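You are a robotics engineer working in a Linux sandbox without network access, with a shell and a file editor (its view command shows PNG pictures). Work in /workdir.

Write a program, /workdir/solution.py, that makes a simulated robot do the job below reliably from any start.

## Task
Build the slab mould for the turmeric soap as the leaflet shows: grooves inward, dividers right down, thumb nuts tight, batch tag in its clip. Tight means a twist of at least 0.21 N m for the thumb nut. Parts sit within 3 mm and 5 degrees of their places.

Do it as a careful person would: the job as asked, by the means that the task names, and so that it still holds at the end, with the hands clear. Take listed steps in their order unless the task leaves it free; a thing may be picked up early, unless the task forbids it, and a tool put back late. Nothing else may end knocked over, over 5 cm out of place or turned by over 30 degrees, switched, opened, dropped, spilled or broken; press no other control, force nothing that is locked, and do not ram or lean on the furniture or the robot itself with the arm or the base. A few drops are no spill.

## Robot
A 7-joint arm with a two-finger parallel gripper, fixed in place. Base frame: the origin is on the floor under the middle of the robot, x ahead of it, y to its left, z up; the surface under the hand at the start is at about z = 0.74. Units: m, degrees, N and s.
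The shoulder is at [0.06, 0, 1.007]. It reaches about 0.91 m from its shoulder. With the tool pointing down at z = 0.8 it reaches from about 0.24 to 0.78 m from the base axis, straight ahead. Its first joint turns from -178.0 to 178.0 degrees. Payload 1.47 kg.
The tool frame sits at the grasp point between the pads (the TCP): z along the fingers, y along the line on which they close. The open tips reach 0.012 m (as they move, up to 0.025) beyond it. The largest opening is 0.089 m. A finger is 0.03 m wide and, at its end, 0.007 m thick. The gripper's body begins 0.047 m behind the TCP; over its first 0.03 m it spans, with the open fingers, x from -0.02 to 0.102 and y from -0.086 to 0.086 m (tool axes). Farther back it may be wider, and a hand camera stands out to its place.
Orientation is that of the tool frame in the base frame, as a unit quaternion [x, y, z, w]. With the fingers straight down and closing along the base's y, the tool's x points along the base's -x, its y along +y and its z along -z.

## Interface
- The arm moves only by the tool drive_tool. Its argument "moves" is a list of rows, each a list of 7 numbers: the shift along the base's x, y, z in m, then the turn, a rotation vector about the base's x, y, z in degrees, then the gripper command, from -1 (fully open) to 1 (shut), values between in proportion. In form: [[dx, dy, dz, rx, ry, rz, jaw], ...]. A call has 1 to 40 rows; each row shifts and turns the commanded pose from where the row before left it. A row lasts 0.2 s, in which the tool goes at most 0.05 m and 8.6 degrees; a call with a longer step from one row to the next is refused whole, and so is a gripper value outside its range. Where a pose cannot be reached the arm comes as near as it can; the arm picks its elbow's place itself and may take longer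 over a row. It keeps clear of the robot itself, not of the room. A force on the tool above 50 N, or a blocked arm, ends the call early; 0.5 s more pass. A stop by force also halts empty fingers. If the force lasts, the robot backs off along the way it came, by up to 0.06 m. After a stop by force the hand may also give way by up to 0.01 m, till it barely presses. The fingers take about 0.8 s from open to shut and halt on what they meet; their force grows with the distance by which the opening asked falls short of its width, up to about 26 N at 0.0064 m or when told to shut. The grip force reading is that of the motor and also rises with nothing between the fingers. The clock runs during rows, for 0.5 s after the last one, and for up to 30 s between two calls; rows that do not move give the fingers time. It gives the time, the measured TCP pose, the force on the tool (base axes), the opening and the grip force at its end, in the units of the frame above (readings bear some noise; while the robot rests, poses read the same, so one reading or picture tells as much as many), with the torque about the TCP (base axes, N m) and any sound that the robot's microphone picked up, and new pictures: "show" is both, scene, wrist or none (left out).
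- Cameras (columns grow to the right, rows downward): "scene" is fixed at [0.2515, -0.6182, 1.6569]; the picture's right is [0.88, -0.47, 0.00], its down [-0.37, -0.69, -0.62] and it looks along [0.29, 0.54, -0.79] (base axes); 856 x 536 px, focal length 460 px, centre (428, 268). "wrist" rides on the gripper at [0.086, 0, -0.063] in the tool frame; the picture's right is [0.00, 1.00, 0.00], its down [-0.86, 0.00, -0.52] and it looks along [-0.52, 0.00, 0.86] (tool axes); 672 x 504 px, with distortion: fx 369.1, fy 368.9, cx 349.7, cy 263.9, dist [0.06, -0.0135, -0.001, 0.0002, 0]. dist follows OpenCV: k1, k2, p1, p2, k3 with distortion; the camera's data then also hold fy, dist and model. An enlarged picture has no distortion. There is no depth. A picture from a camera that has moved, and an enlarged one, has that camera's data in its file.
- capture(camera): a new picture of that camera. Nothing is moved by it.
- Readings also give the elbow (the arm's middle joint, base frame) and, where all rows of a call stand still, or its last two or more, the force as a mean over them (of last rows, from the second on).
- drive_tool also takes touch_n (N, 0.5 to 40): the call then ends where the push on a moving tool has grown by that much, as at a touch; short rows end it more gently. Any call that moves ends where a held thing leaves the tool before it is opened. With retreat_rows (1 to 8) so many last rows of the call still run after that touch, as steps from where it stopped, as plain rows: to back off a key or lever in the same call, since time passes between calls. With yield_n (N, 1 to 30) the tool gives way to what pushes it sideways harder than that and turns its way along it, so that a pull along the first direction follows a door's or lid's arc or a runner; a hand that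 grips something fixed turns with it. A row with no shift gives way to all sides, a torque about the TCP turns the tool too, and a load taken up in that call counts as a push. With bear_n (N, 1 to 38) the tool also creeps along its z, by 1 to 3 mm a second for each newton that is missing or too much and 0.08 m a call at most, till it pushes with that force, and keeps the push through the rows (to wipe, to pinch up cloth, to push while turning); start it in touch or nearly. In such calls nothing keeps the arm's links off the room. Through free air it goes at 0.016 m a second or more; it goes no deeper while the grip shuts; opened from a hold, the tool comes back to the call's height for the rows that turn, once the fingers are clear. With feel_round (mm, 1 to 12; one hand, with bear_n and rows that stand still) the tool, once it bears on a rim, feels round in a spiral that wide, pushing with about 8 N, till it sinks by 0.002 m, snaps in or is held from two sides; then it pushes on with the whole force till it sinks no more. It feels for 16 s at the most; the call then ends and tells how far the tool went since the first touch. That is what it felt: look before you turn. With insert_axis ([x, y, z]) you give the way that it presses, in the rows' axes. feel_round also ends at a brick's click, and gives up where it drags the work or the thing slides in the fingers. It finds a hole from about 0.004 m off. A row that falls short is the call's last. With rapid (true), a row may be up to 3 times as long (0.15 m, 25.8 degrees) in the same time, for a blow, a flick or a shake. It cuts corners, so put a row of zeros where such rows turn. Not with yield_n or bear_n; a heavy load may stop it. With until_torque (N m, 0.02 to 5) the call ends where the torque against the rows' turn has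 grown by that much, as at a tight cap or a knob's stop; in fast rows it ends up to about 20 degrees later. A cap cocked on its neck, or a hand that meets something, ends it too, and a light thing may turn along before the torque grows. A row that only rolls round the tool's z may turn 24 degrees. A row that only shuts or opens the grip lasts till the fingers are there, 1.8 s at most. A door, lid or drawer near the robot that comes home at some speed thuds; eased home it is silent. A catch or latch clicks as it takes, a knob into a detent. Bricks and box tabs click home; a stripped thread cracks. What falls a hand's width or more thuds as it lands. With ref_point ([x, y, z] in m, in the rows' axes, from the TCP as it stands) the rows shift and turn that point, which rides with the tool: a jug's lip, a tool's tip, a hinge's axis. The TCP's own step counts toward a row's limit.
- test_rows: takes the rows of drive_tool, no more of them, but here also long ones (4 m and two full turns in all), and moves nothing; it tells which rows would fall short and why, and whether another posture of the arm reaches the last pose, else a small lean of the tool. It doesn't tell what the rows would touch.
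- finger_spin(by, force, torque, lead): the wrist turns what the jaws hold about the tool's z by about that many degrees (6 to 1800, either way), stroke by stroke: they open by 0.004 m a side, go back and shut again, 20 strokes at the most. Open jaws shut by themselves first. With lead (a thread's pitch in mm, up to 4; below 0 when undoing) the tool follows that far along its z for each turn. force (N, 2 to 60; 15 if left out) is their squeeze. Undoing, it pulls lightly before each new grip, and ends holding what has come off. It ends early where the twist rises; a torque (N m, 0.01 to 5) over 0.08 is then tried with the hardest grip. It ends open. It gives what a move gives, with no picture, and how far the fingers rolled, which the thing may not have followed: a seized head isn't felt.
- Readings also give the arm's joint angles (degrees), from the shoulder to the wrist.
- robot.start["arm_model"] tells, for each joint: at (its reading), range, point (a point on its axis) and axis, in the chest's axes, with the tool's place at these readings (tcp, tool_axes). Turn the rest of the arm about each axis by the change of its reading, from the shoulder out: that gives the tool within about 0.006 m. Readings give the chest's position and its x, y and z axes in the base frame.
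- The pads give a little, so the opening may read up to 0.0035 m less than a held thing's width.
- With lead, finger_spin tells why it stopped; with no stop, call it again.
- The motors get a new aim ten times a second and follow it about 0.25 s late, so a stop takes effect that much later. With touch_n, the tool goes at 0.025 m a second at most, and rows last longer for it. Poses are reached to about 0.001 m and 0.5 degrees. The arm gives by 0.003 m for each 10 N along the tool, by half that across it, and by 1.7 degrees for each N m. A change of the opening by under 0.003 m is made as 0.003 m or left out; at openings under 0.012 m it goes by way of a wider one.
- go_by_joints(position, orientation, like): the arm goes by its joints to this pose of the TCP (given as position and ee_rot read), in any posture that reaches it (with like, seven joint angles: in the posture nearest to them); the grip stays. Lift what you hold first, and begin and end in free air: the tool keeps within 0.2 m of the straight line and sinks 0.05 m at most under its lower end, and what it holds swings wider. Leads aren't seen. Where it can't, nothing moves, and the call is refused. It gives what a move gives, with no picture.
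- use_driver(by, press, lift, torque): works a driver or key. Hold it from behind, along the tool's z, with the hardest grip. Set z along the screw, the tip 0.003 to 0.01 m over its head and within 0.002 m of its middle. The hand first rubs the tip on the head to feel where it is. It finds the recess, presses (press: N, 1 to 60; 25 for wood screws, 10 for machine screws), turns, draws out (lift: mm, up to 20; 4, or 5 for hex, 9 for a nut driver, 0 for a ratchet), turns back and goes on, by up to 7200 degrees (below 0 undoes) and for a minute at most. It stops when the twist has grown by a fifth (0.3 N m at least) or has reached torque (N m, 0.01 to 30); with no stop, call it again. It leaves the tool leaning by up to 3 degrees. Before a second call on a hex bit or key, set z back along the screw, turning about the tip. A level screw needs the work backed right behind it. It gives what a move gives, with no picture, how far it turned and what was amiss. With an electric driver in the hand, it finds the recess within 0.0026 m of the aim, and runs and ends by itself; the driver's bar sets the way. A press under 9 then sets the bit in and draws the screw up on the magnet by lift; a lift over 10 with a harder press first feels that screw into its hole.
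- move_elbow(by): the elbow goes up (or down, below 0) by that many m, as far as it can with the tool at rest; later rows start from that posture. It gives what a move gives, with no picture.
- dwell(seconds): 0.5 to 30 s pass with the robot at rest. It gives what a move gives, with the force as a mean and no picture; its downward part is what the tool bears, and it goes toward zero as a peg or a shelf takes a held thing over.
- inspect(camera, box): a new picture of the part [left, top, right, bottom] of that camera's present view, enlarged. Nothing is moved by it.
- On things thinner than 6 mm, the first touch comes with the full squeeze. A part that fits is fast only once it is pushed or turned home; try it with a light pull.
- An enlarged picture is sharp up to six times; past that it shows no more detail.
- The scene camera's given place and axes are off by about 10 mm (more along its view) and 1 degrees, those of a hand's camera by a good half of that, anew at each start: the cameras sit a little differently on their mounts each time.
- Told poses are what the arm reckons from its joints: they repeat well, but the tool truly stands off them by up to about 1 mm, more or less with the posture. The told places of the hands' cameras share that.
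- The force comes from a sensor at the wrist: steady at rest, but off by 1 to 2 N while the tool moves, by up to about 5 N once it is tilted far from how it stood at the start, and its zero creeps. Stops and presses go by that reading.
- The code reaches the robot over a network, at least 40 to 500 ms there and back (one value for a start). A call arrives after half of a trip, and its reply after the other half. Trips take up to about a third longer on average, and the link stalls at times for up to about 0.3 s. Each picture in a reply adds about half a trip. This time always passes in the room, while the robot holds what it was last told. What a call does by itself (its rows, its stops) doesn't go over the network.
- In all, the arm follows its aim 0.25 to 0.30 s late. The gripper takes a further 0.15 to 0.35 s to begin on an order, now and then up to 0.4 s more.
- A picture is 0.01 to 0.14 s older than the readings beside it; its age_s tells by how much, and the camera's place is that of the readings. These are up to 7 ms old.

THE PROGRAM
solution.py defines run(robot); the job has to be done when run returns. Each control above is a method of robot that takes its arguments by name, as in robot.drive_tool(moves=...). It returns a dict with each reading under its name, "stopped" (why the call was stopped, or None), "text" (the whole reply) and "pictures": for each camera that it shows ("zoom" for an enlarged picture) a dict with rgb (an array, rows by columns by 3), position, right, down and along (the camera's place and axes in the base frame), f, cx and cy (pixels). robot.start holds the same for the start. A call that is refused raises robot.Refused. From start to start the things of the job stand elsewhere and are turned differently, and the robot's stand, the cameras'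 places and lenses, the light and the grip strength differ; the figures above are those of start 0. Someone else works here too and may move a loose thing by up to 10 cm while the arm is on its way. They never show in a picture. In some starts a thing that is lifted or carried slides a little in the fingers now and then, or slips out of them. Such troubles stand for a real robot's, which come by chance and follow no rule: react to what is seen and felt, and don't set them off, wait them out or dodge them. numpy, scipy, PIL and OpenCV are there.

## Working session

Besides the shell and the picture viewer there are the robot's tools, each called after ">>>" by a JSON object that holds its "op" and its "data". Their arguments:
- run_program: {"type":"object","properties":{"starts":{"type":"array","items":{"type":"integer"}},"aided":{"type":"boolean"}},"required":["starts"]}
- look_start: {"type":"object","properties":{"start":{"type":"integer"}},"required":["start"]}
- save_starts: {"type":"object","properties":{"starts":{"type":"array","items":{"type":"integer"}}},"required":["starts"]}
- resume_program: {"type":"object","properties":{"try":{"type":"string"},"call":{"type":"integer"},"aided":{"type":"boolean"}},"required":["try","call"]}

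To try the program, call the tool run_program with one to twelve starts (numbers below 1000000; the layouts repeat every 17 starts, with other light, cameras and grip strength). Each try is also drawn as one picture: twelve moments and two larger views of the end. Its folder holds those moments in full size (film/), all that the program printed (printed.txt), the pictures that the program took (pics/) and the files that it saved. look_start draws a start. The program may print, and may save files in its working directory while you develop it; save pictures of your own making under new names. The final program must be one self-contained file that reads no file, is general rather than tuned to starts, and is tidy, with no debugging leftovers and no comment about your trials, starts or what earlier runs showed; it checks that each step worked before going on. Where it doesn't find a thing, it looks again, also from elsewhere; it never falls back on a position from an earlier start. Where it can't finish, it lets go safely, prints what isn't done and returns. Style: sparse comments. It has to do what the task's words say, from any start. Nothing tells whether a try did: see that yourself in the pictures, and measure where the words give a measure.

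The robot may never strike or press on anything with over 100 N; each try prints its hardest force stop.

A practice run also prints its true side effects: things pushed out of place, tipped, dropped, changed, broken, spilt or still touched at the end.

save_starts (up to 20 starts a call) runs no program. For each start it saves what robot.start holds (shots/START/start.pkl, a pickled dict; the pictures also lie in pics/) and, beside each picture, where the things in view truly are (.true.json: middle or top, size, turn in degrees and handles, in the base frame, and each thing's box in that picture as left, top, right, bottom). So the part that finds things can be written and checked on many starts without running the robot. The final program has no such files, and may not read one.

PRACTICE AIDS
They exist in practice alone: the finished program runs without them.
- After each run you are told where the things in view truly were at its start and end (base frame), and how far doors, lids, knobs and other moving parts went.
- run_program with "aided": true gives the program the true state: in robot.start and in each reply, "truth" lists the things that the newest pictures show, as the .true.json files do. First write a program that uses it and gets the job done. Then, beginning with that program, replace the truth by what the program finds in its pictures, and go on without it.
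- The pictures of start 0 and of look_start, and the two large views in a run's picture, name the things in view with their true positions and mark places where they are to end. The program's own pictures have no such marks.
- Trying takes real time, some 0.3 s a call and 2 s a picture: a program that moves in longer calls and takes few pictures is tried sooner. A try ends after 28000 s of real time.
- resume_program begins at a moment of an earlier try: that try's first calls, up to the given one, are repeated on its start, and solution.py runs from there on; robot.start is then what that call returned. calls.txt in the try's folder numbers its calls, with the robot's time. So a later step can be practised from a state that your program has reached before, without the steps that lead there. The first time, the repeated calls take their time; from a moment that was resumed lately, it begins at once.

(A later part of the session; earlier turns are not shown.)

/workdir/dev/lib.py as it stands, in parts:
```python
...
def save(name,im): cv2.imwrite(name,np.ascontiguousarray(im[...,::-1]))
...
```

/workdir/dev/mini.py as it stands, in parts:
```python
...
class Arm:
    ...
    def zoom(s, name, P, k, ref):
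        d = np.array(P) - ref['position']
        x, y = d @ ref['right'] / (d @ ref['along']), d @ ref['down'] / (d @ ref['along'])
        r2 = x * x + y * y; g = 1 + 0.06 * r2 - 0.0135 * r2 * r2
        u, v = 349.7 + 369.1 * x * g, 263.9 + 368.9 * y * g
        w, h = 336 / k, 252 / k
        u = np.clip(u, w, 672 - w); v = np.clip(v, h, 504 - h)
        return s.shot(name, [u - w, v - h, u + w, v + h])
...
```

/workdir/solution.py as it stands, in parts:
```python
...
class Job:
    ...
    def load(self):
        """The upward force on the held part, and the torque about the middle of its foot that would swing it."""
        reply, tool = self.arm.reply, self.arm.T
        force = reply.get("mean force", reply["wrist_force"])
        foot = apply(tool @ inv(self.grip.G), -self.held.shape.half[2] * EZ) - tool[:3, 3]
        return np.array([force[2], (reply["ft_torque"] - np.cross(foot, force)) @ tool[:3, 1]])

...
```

View /tmp/ends042.png

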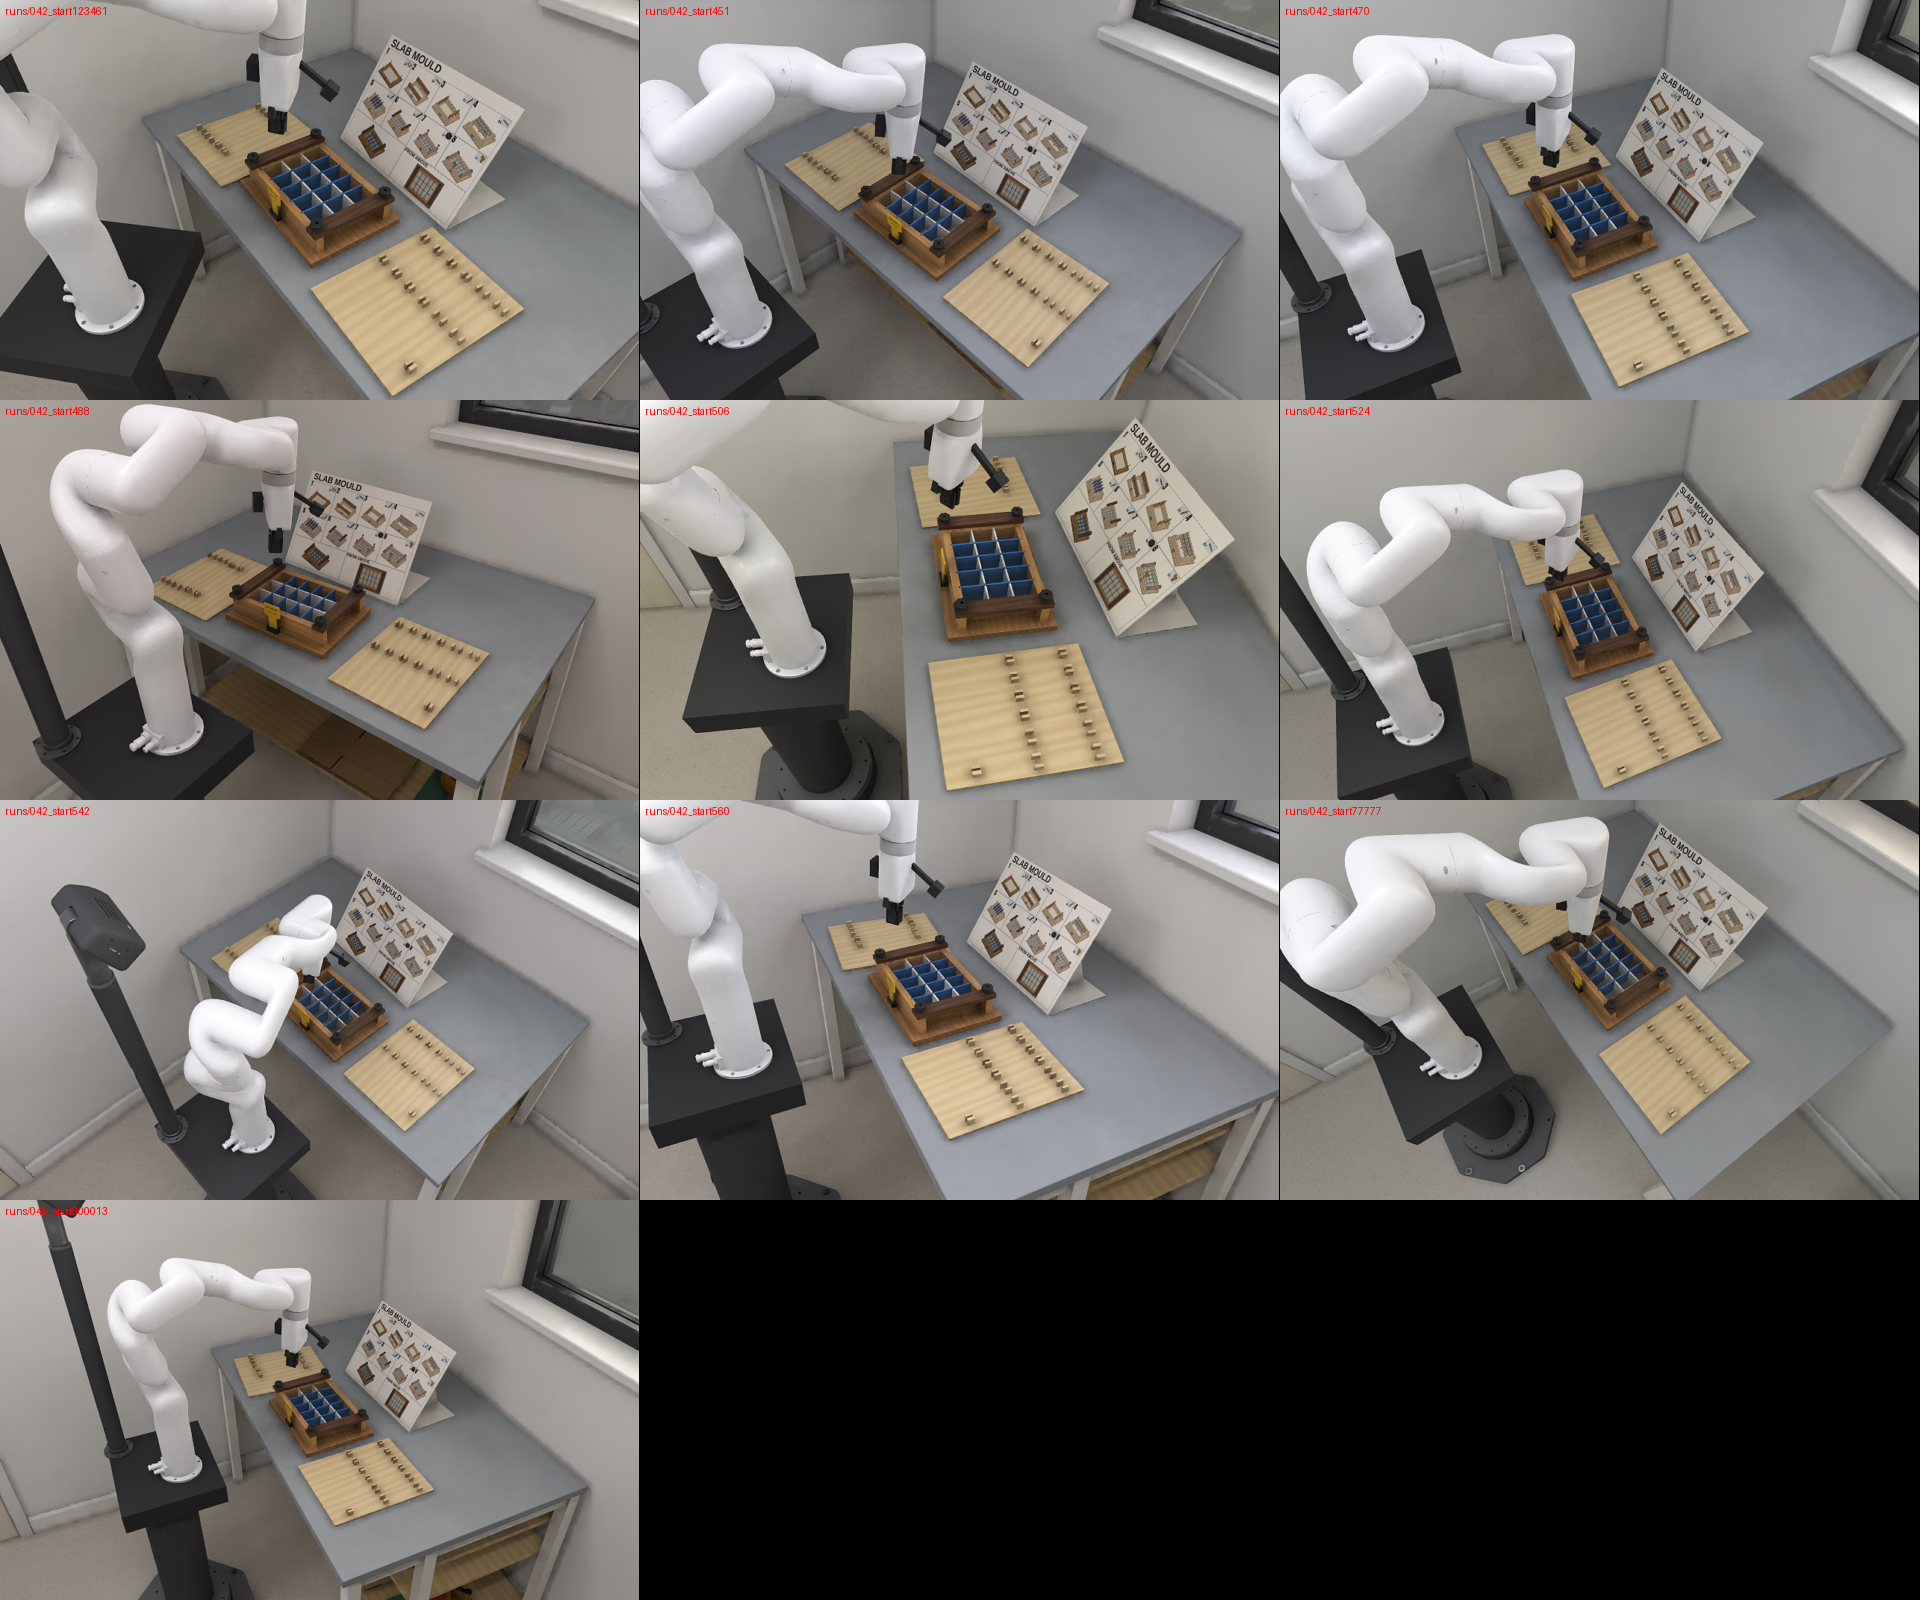

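```bash
cd /workdir && cat > /tmp/m.py <<'EOF'
import sys,glob,os
from PIL import Image, ImageDraw
def mont(out, specs, nc=9, w=220):
    fs=[]
    for d,a,b in specs:
        g=[f for f in sorted(glob.glob(f'runs/{d}/pics/*.png'),key=lambda f:int(os.path.basename(f).split('_')[0])) if a<=int(os.path.basename(f).split('_')[0])<=b]
        fs+=g+[None]*((-len(g))%nc)
    h=w*3//4
    W=Image.new('RGB',(w*nc,h*(len(fs)//nc)))
    for k,f in enumerate(fs):
        if f is None: continue
        i=Image.open(f).convert('RGB'); i.thumbnail((w,h))
        ImageDraw.Draw(i).text((2,2),f.split('/')[1][9:]+':'+os.path.basename(f).split('_')[0],fill=(255,0,255))
        W.paste(i,(w*(k%nc),h*(k//nc)))
    W.save(out); print(out,W.size)
if __name__=='__main__':
    mont('/tmp/a.png',[('041_start360',60,690)],nc=12,w=165)
    mont('/tmp/b.png',[('041_start342',540,790)],nc=10,w=195)
    mont('/tmp/c.png',[('042_start560',60,680)],nc=12,w=165)
    mont('/tmp/d.png',[('042_start560',680,1100)],nc=10,w=195)
EOF
python /tmp/m.py
```

```text
/tmp/a.png (1980, 1353)
/tmp/b.png (1950, 730)
/tmp/c.png (1980, 1230)
/tmp/d.png (1950, 876)
```

View /tmp/a.png

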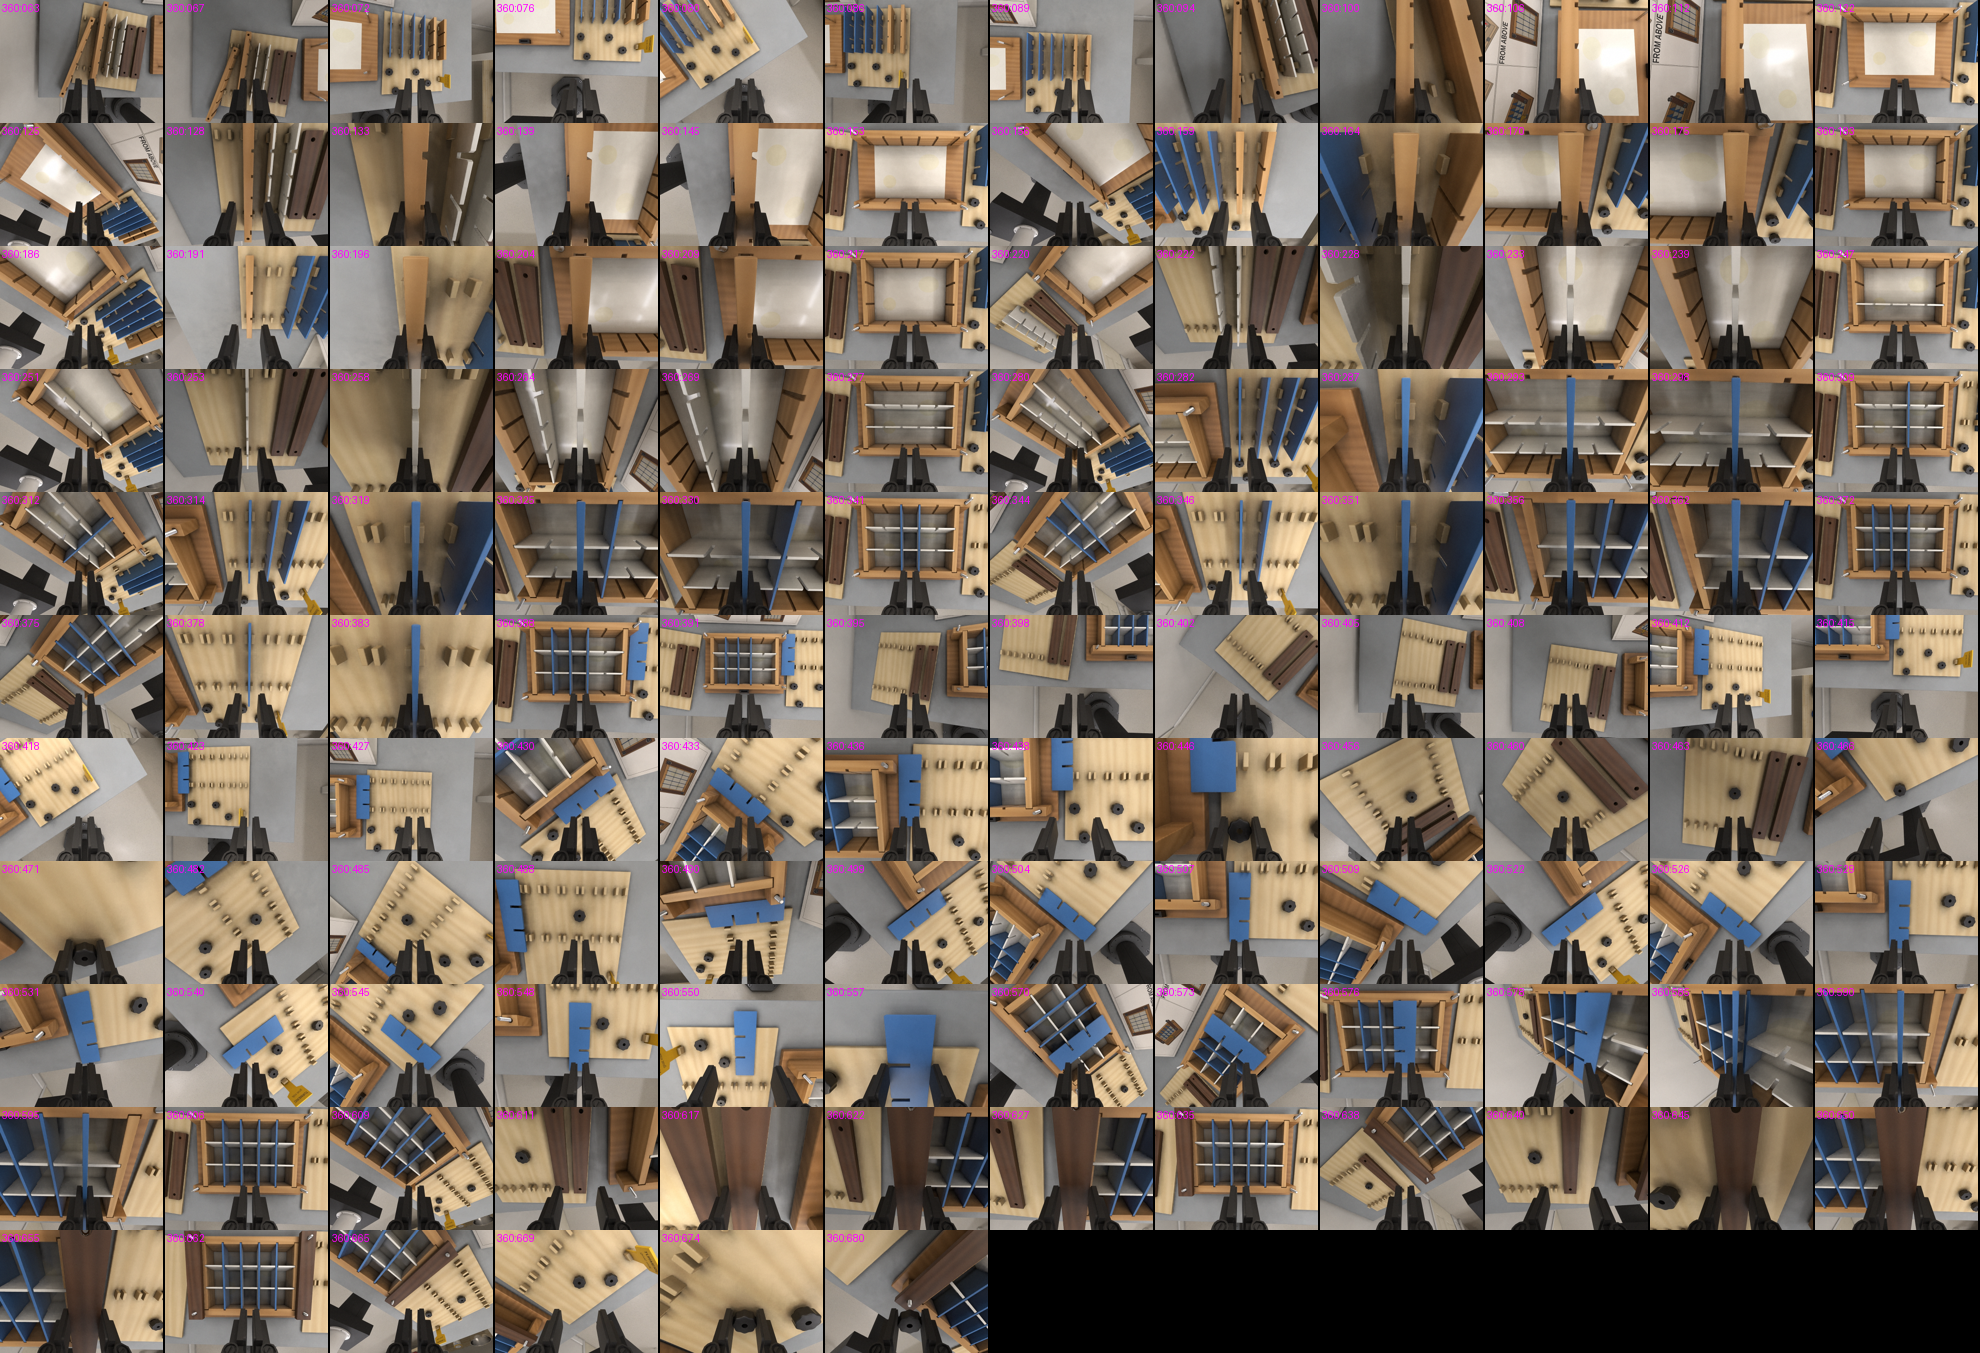

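View /tmp/b.png

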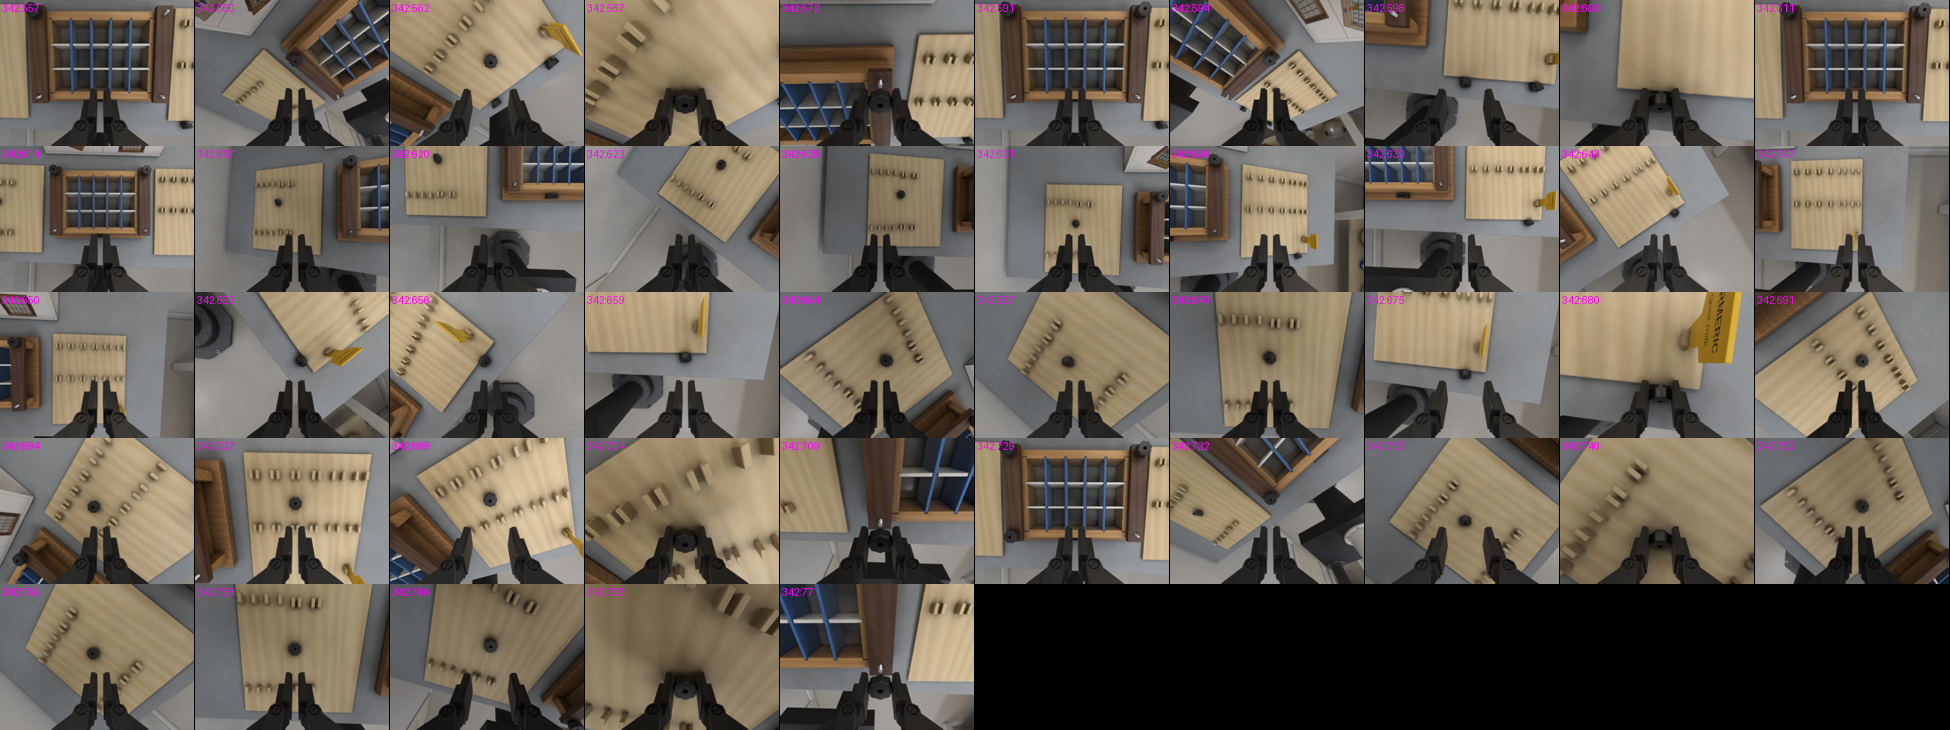

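View /tmp/c.png

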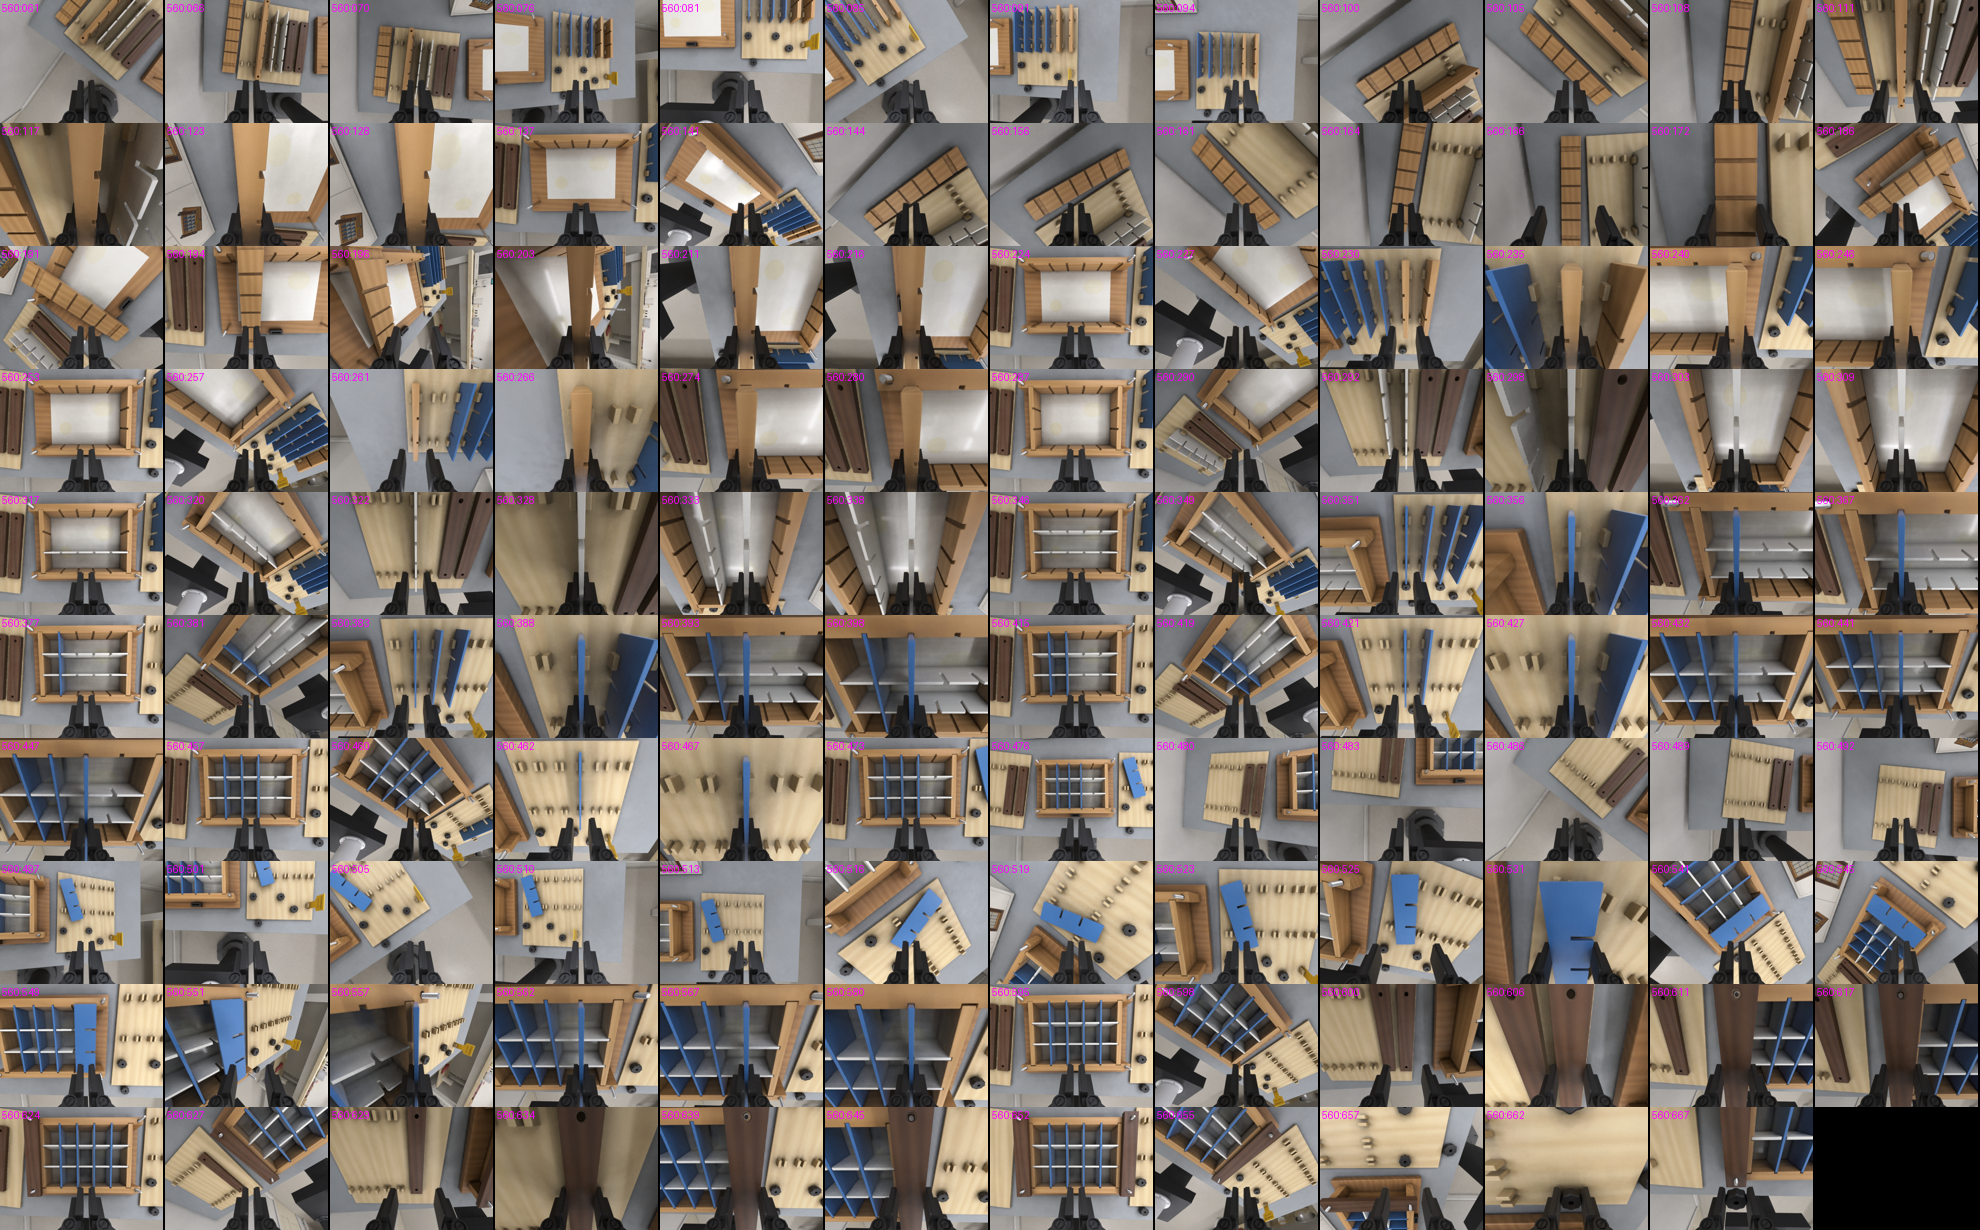

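View /tmp/d.png

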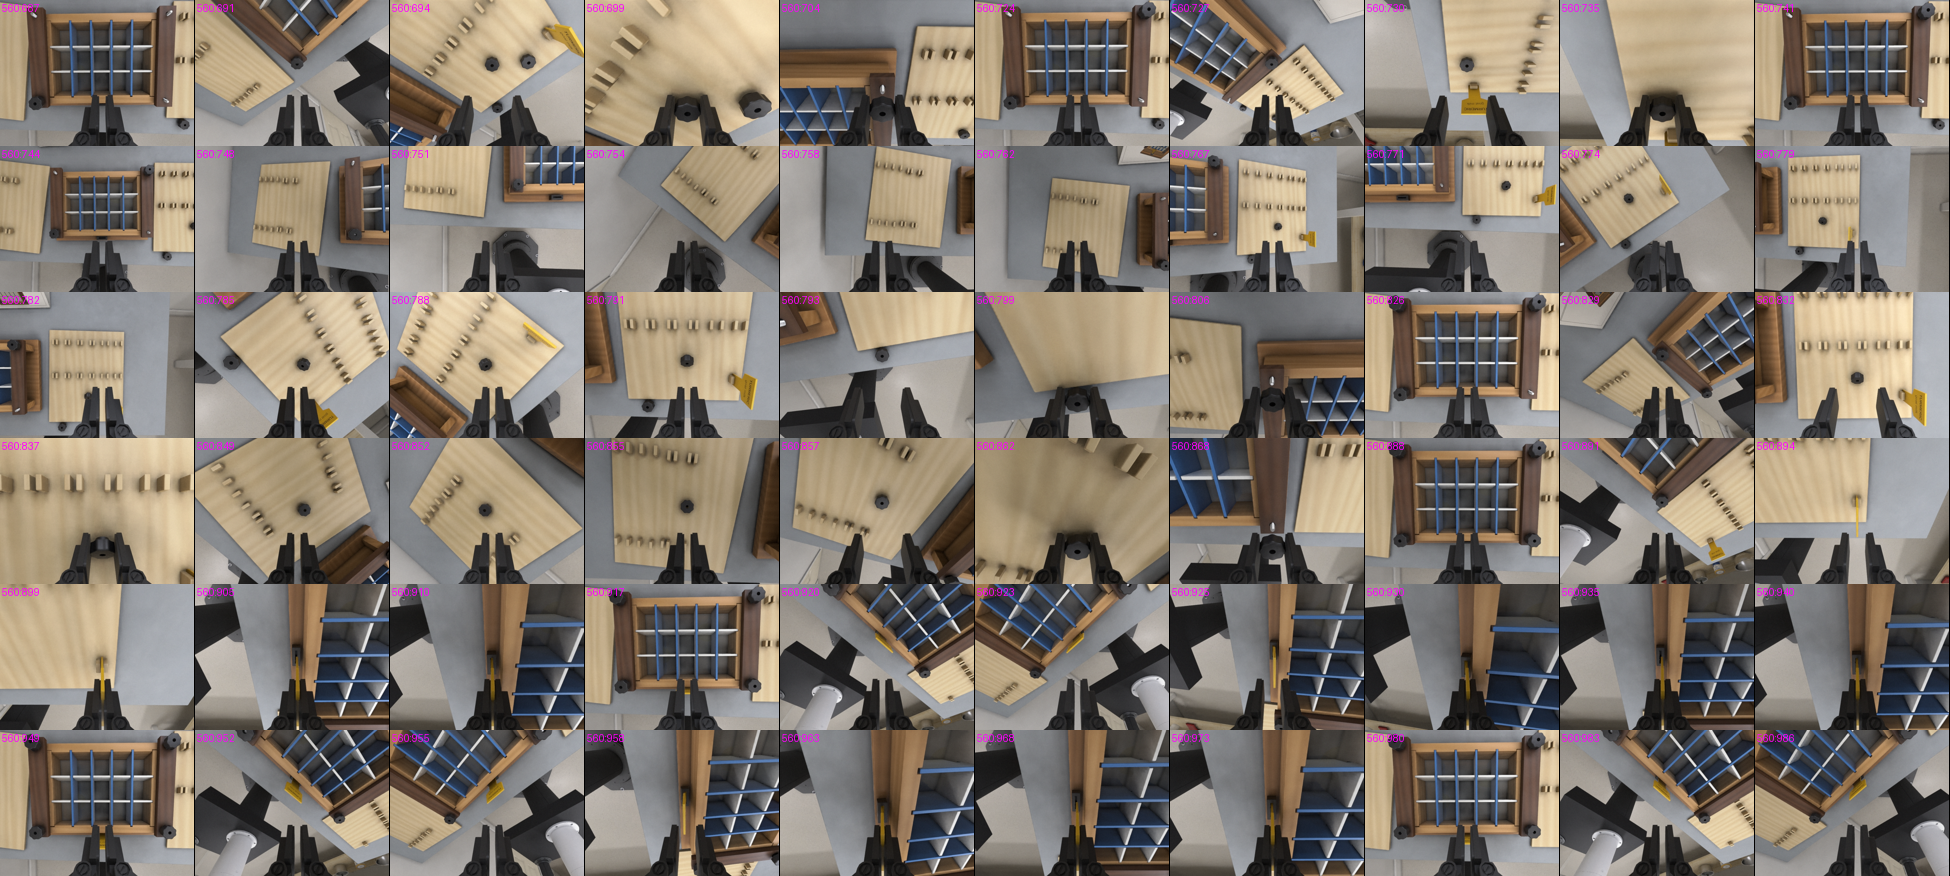

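```bash
cd /workdir && python - <<'EOF'
import glob,json,os
for d in sorted(glob.glob('runs/04[012]_start*')):
    z=[(int(os.path.basename(f).split('_')[0]),json.load(open(f))['position'][2]) for f in glob.glob(d+'/pics/*zoom.json')]
    z.sort()
    print(d,[ (n,round(h,2)) for n,h in z if n>100 and h>1.10][:14])
EOF
grep -n -i -E "torque|TIGHT" solution.py; cmp solution.py dev/final_040.py && cmp solution.py runs/042_start560/solution.py && echo same; grep -n -E "open\(|pickle|np\.load|imread|imwrite|truth|^import|^from" solution.py
python - <<'EOF'
import sys; sys.path.insert(0,'/tmp')
from m import mont
mont('/tmp/e.png',[('042_start470',590,735),('042_start77777',520,670),('042_start451',490,620),('042_start900013',570,690)],nc=12,w=165)
mont('/tmp/f.png',[('041_start378',660,900),('042_start524',605,900),('042_start542',660,900),('042_start77777',680,900),('042_start900013',700,900)],nc=12,w=165)
EOF
```

```text
runs/040_start306 [(478, 1.14), (482, 1.12), (485, 1.11), (492, 1.12), (496, 1.13), (501, 1.12), (504, 1.11), (511, 1.12), (514, 1.13)]
runs/040_start311 [(471, 1.14), (475, 1.12), (478, 1.11), (485, 1.12), (489, 1.13), (494, 1.12), (498, 1.11), (507, 1.12), (510, 1.13)]
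runs/040_start316 []
runs/041_start324 []
runs/041_start342 [(614, 1.14), (617, 1.12), (620, 1.11), (628, 1.12), (631, 1.13), (636, 1.12), (639, 1.11), (647, 1.12), (650, 1.13)]
runs/041_start360 [(391, 1.14), (395, 1.12), (398, 1.11), (405, 1.12), (408, 1.13), (412, 1.12), (415, 1.11), (423, 1.12), (427, 1.13)]
runs/041_start378 []
runs/041_start397 []
runs/041_start415 []
runs/041_start433 []
runs/042_start123461 []
runs/042_start451 []
runs/042_start470 [(610, 1.14), (614, 1.12), (617, 1.11), (623, 1.12), (626, 1.13), (630, 1.12), (633, 1.11), (642, 1.12), (645, 1.13)]
runs/042_start488 [(452, 1.14), (455, 1.12), (459, 1.11), (465, 1.12), (468, 1.13), (474, 1.12), (477, 1.11), (485, 1.12), (488, 1.13)]
runs/042_start506 []
runs/042_start524 []
runs/042_start542 []
runs/042_start560 [(476, 1.14), (480, 1.12), (483, 1.11), (489, 1.12), (492, 1.13), (497, 1.12), (501, 1.11), (510, 1.12), (513, 1.13), (744, 1.14), (748, 1.12), (751, 1.11), (758, 1.12), (762, 1.13)]
runs/042_start77777 []
runs/042_start900013 []
1212:TORQUES = (0.32,) * 4 + (0.28,) * 2 + (0.24,) * 4
1796:        """The upward force on the held part, and the torque about the middle of its foot that would swing it."""
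1800:        return np.array([force[2], (reply["ft_torque"] - np.cross(foot, force)) @ tool[:3, 1]])
1802:    def rub(self, radius, torque):
1806:        if abs(torque) > 0.12 and self.held.kind in GUIDED:
1807:            drift = np.sign(torque) * (radius - 0.0012) * EX
1819:            force, torque = self.load() - free
1820:            if force > 4 or force > 1 and abs(torque) > 0.12:
1823:                self.rub(radii.pop(0), torque)
1848:            force, torque = self.load() - free
1849:            if not stop and force < 2 and abs(torque) < 0.06:
1885:    def spin(self, by, torque):
1886:        """Turns the nut between the fingers; tells whether its twist rose to the torque asked for."""
1888:        arm.reply = self.robot.finger_spin(by=by, lead=1.0, torque=torque)
1890:        return "rose to the torque" in (arm.reply["stopped"] or "")
1892:    def tighten(self, goal):
1893:        """Runs the held nut down its stud until it is twice found tight; asks for less where the fingers slip round it."""
1894:        arm, tight = self.arm, 0
1898:        for torque in TORQUES:
1899:            tight += self.spin(90 if tight else 1800, torque)
1900:            if tight == 2 or "nothing" in (arm.reply["stopped"] or ""):
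1906:        if tight < 2:
1908:            raise Surprise("the nut did not come tight")
1930:                self.tighten(goal)
1989:        """Tells whether a loose part has come to sit in a free place; if so it counts as put in, a nut once tightened."""
1999:            self.tighten(goal)
2077:        print("The mould is built, its nuts are tight and the tag is in its clip.")
same
2:from contextlib import suppress
3:from itertools import product
5:import cv2
6:import numpy as np
7:from numpy.linalg import inv, norm
8:from scipy.spatial.transform import Rotation
/tmp/e.png (1980, 1230)
/tmp/f.png (1980, 1230)
```

View /tmp/e.png

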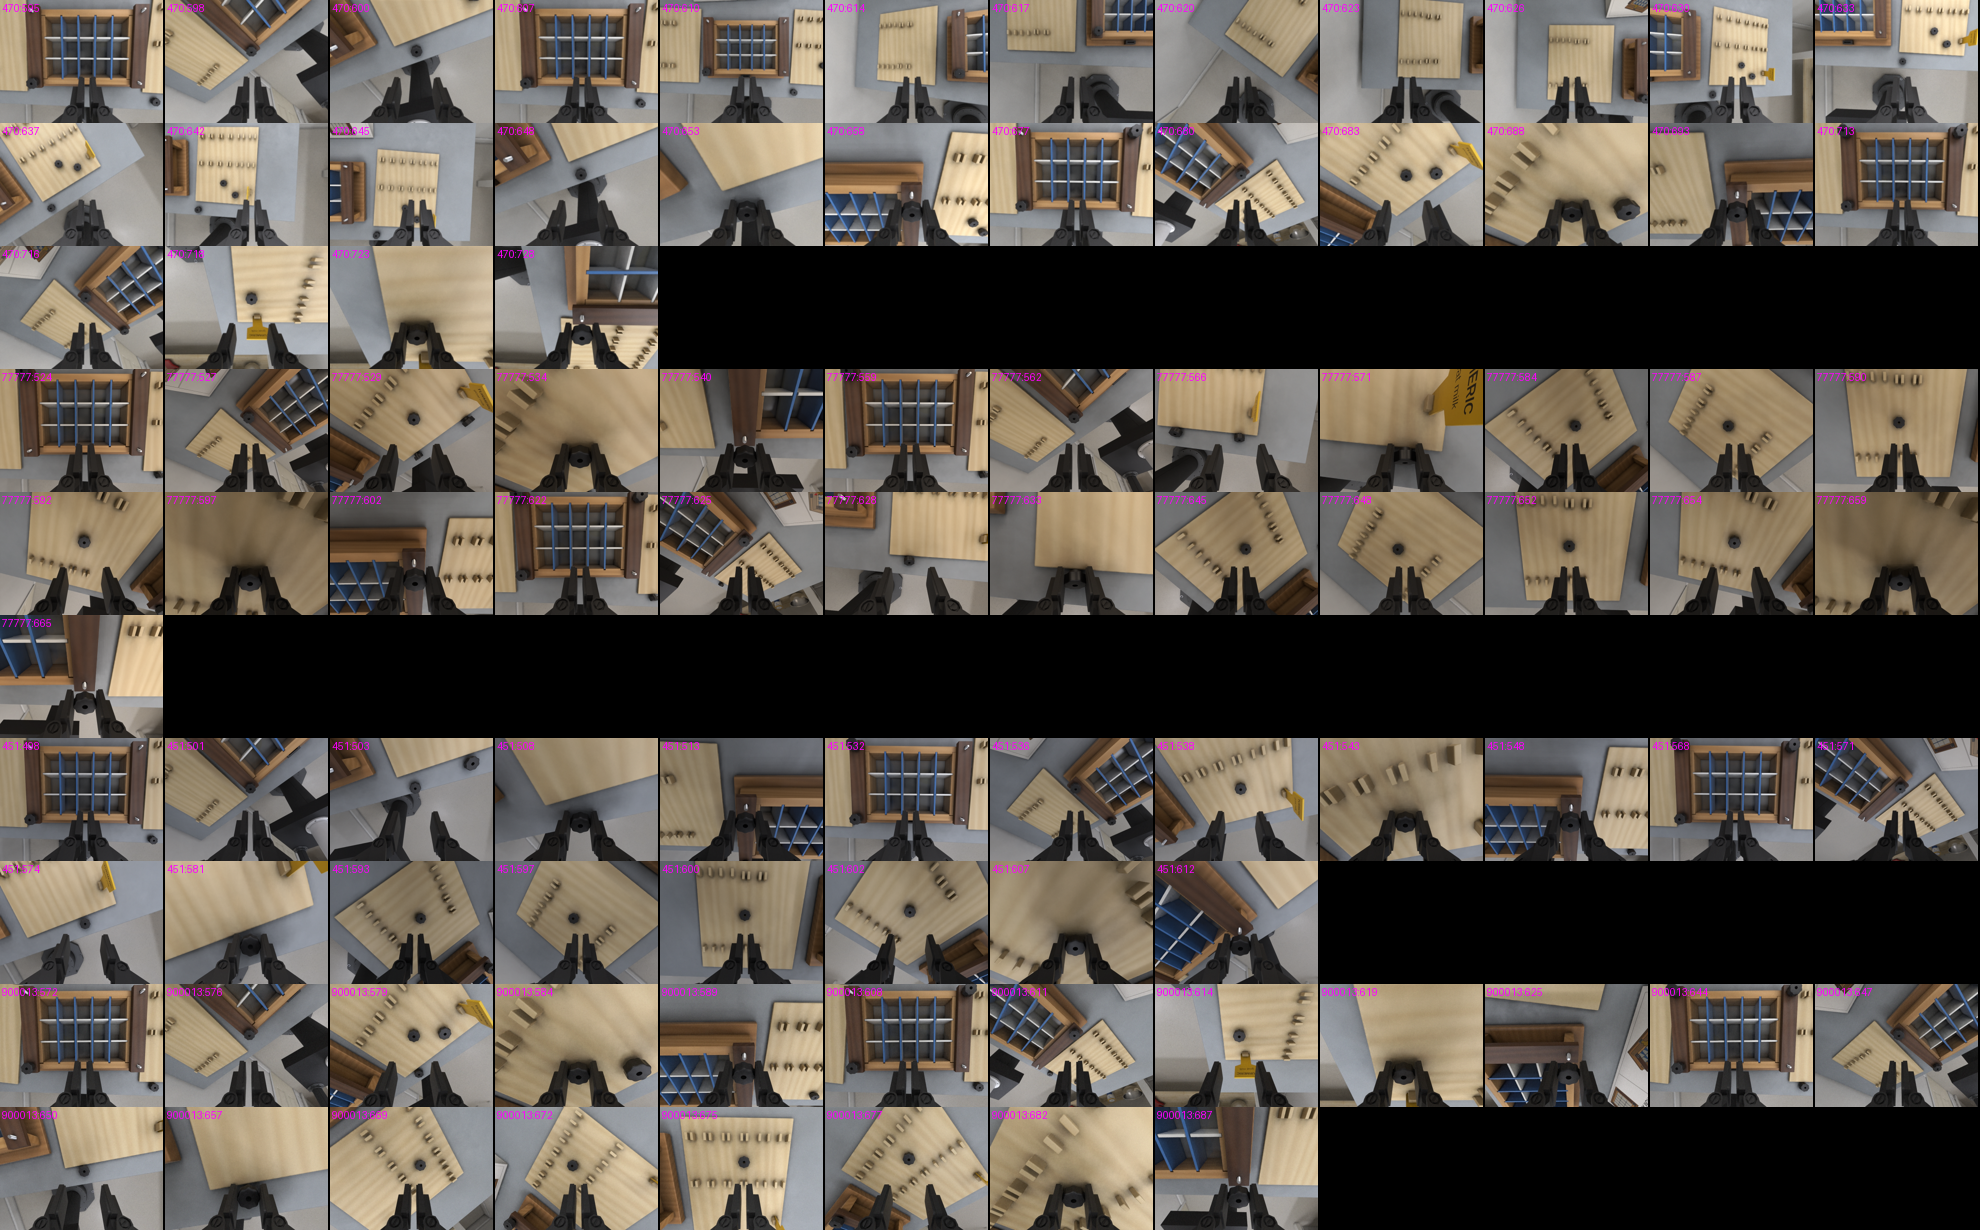

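View /tmp/f.png

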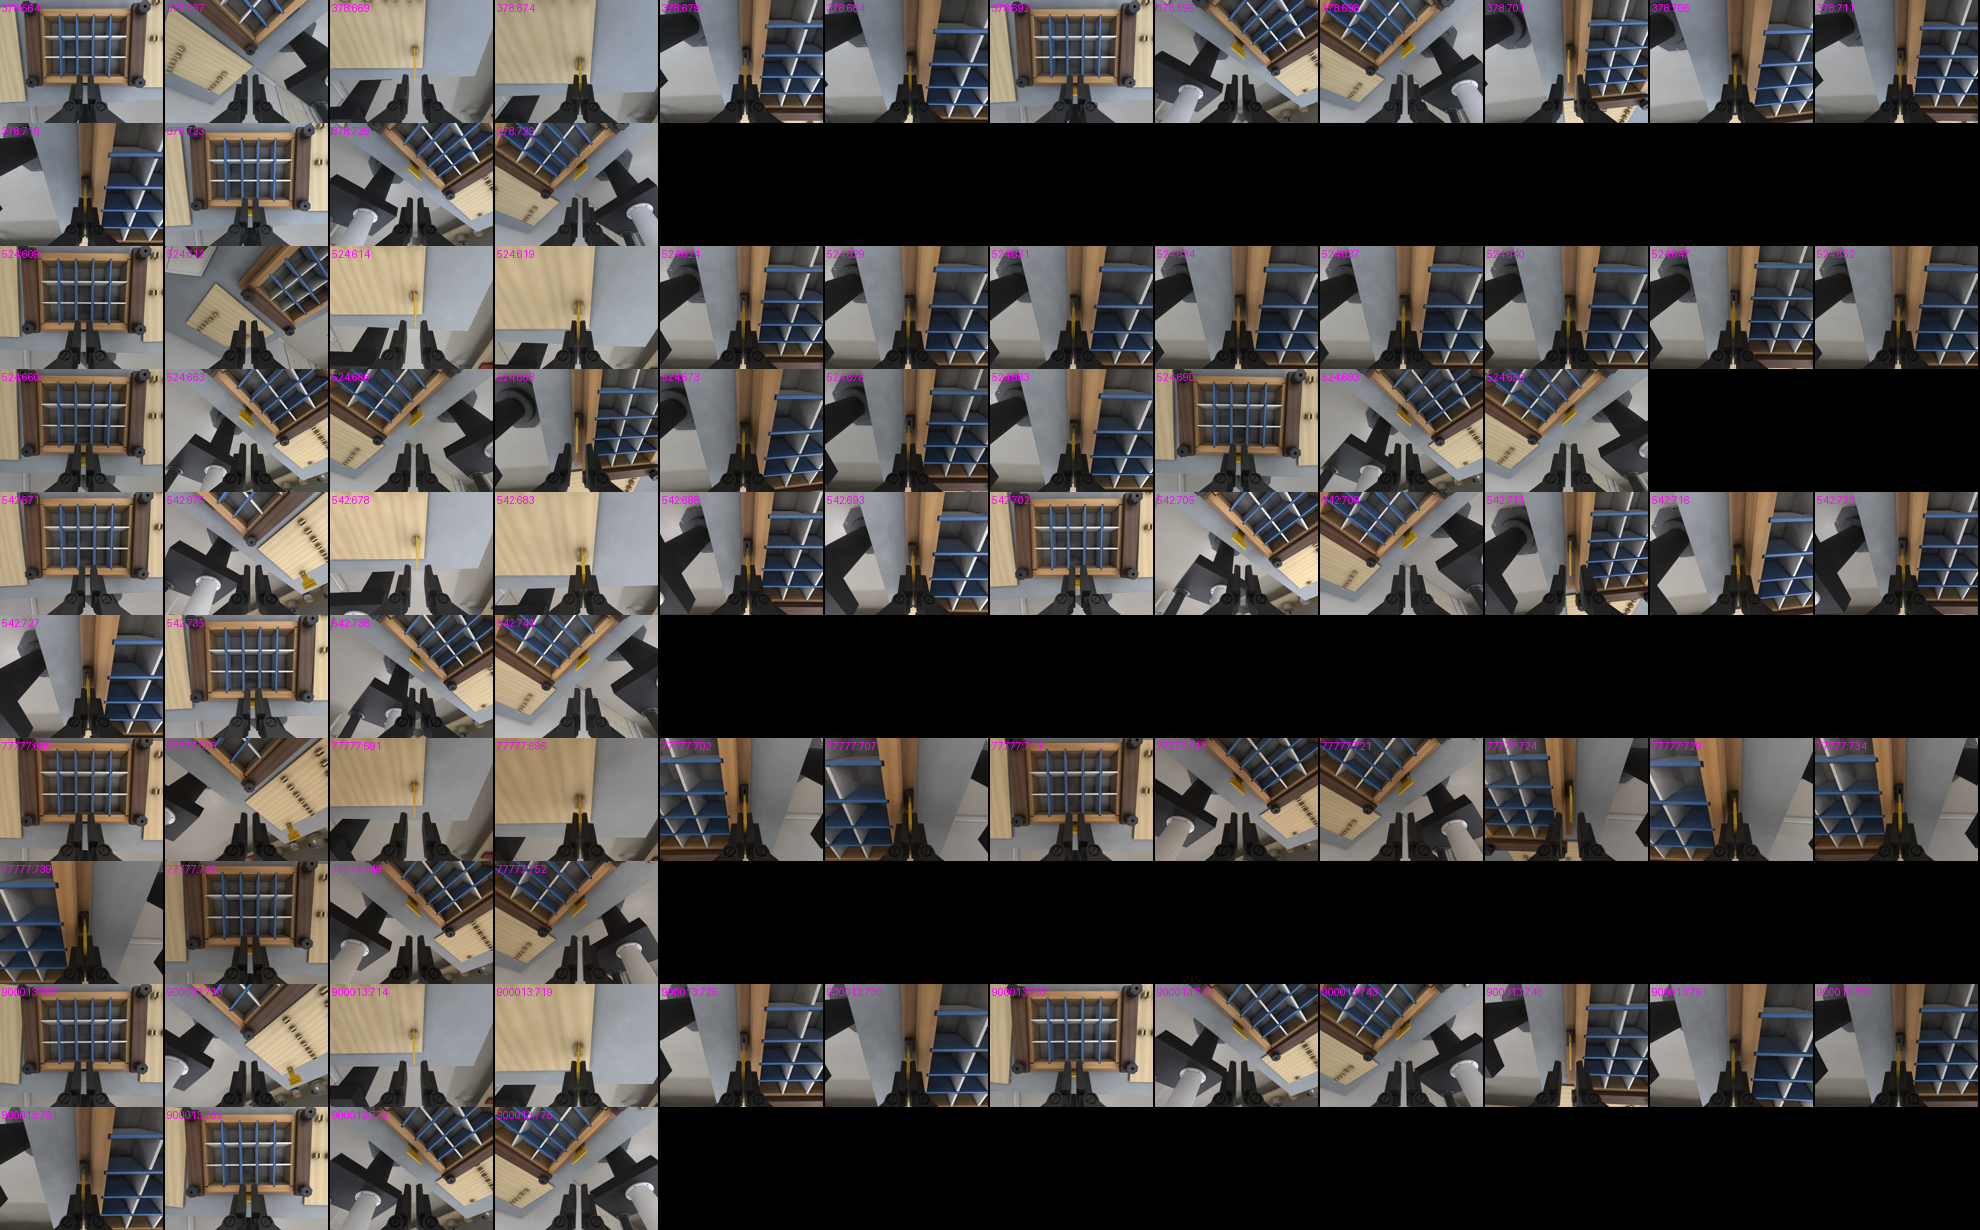

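```bash
cd /workdir && python - <<'EOF'
import sys; sys.path.insert(0,'/tmp')
from m import mont
mont('/tmp/g.png',[('040_start306',440,530),('040_start311',435,545),('042_start488',415,520)],nc=10,w=195)
EOF
```

```text
/tmp/g.png (1950, 1314)
```

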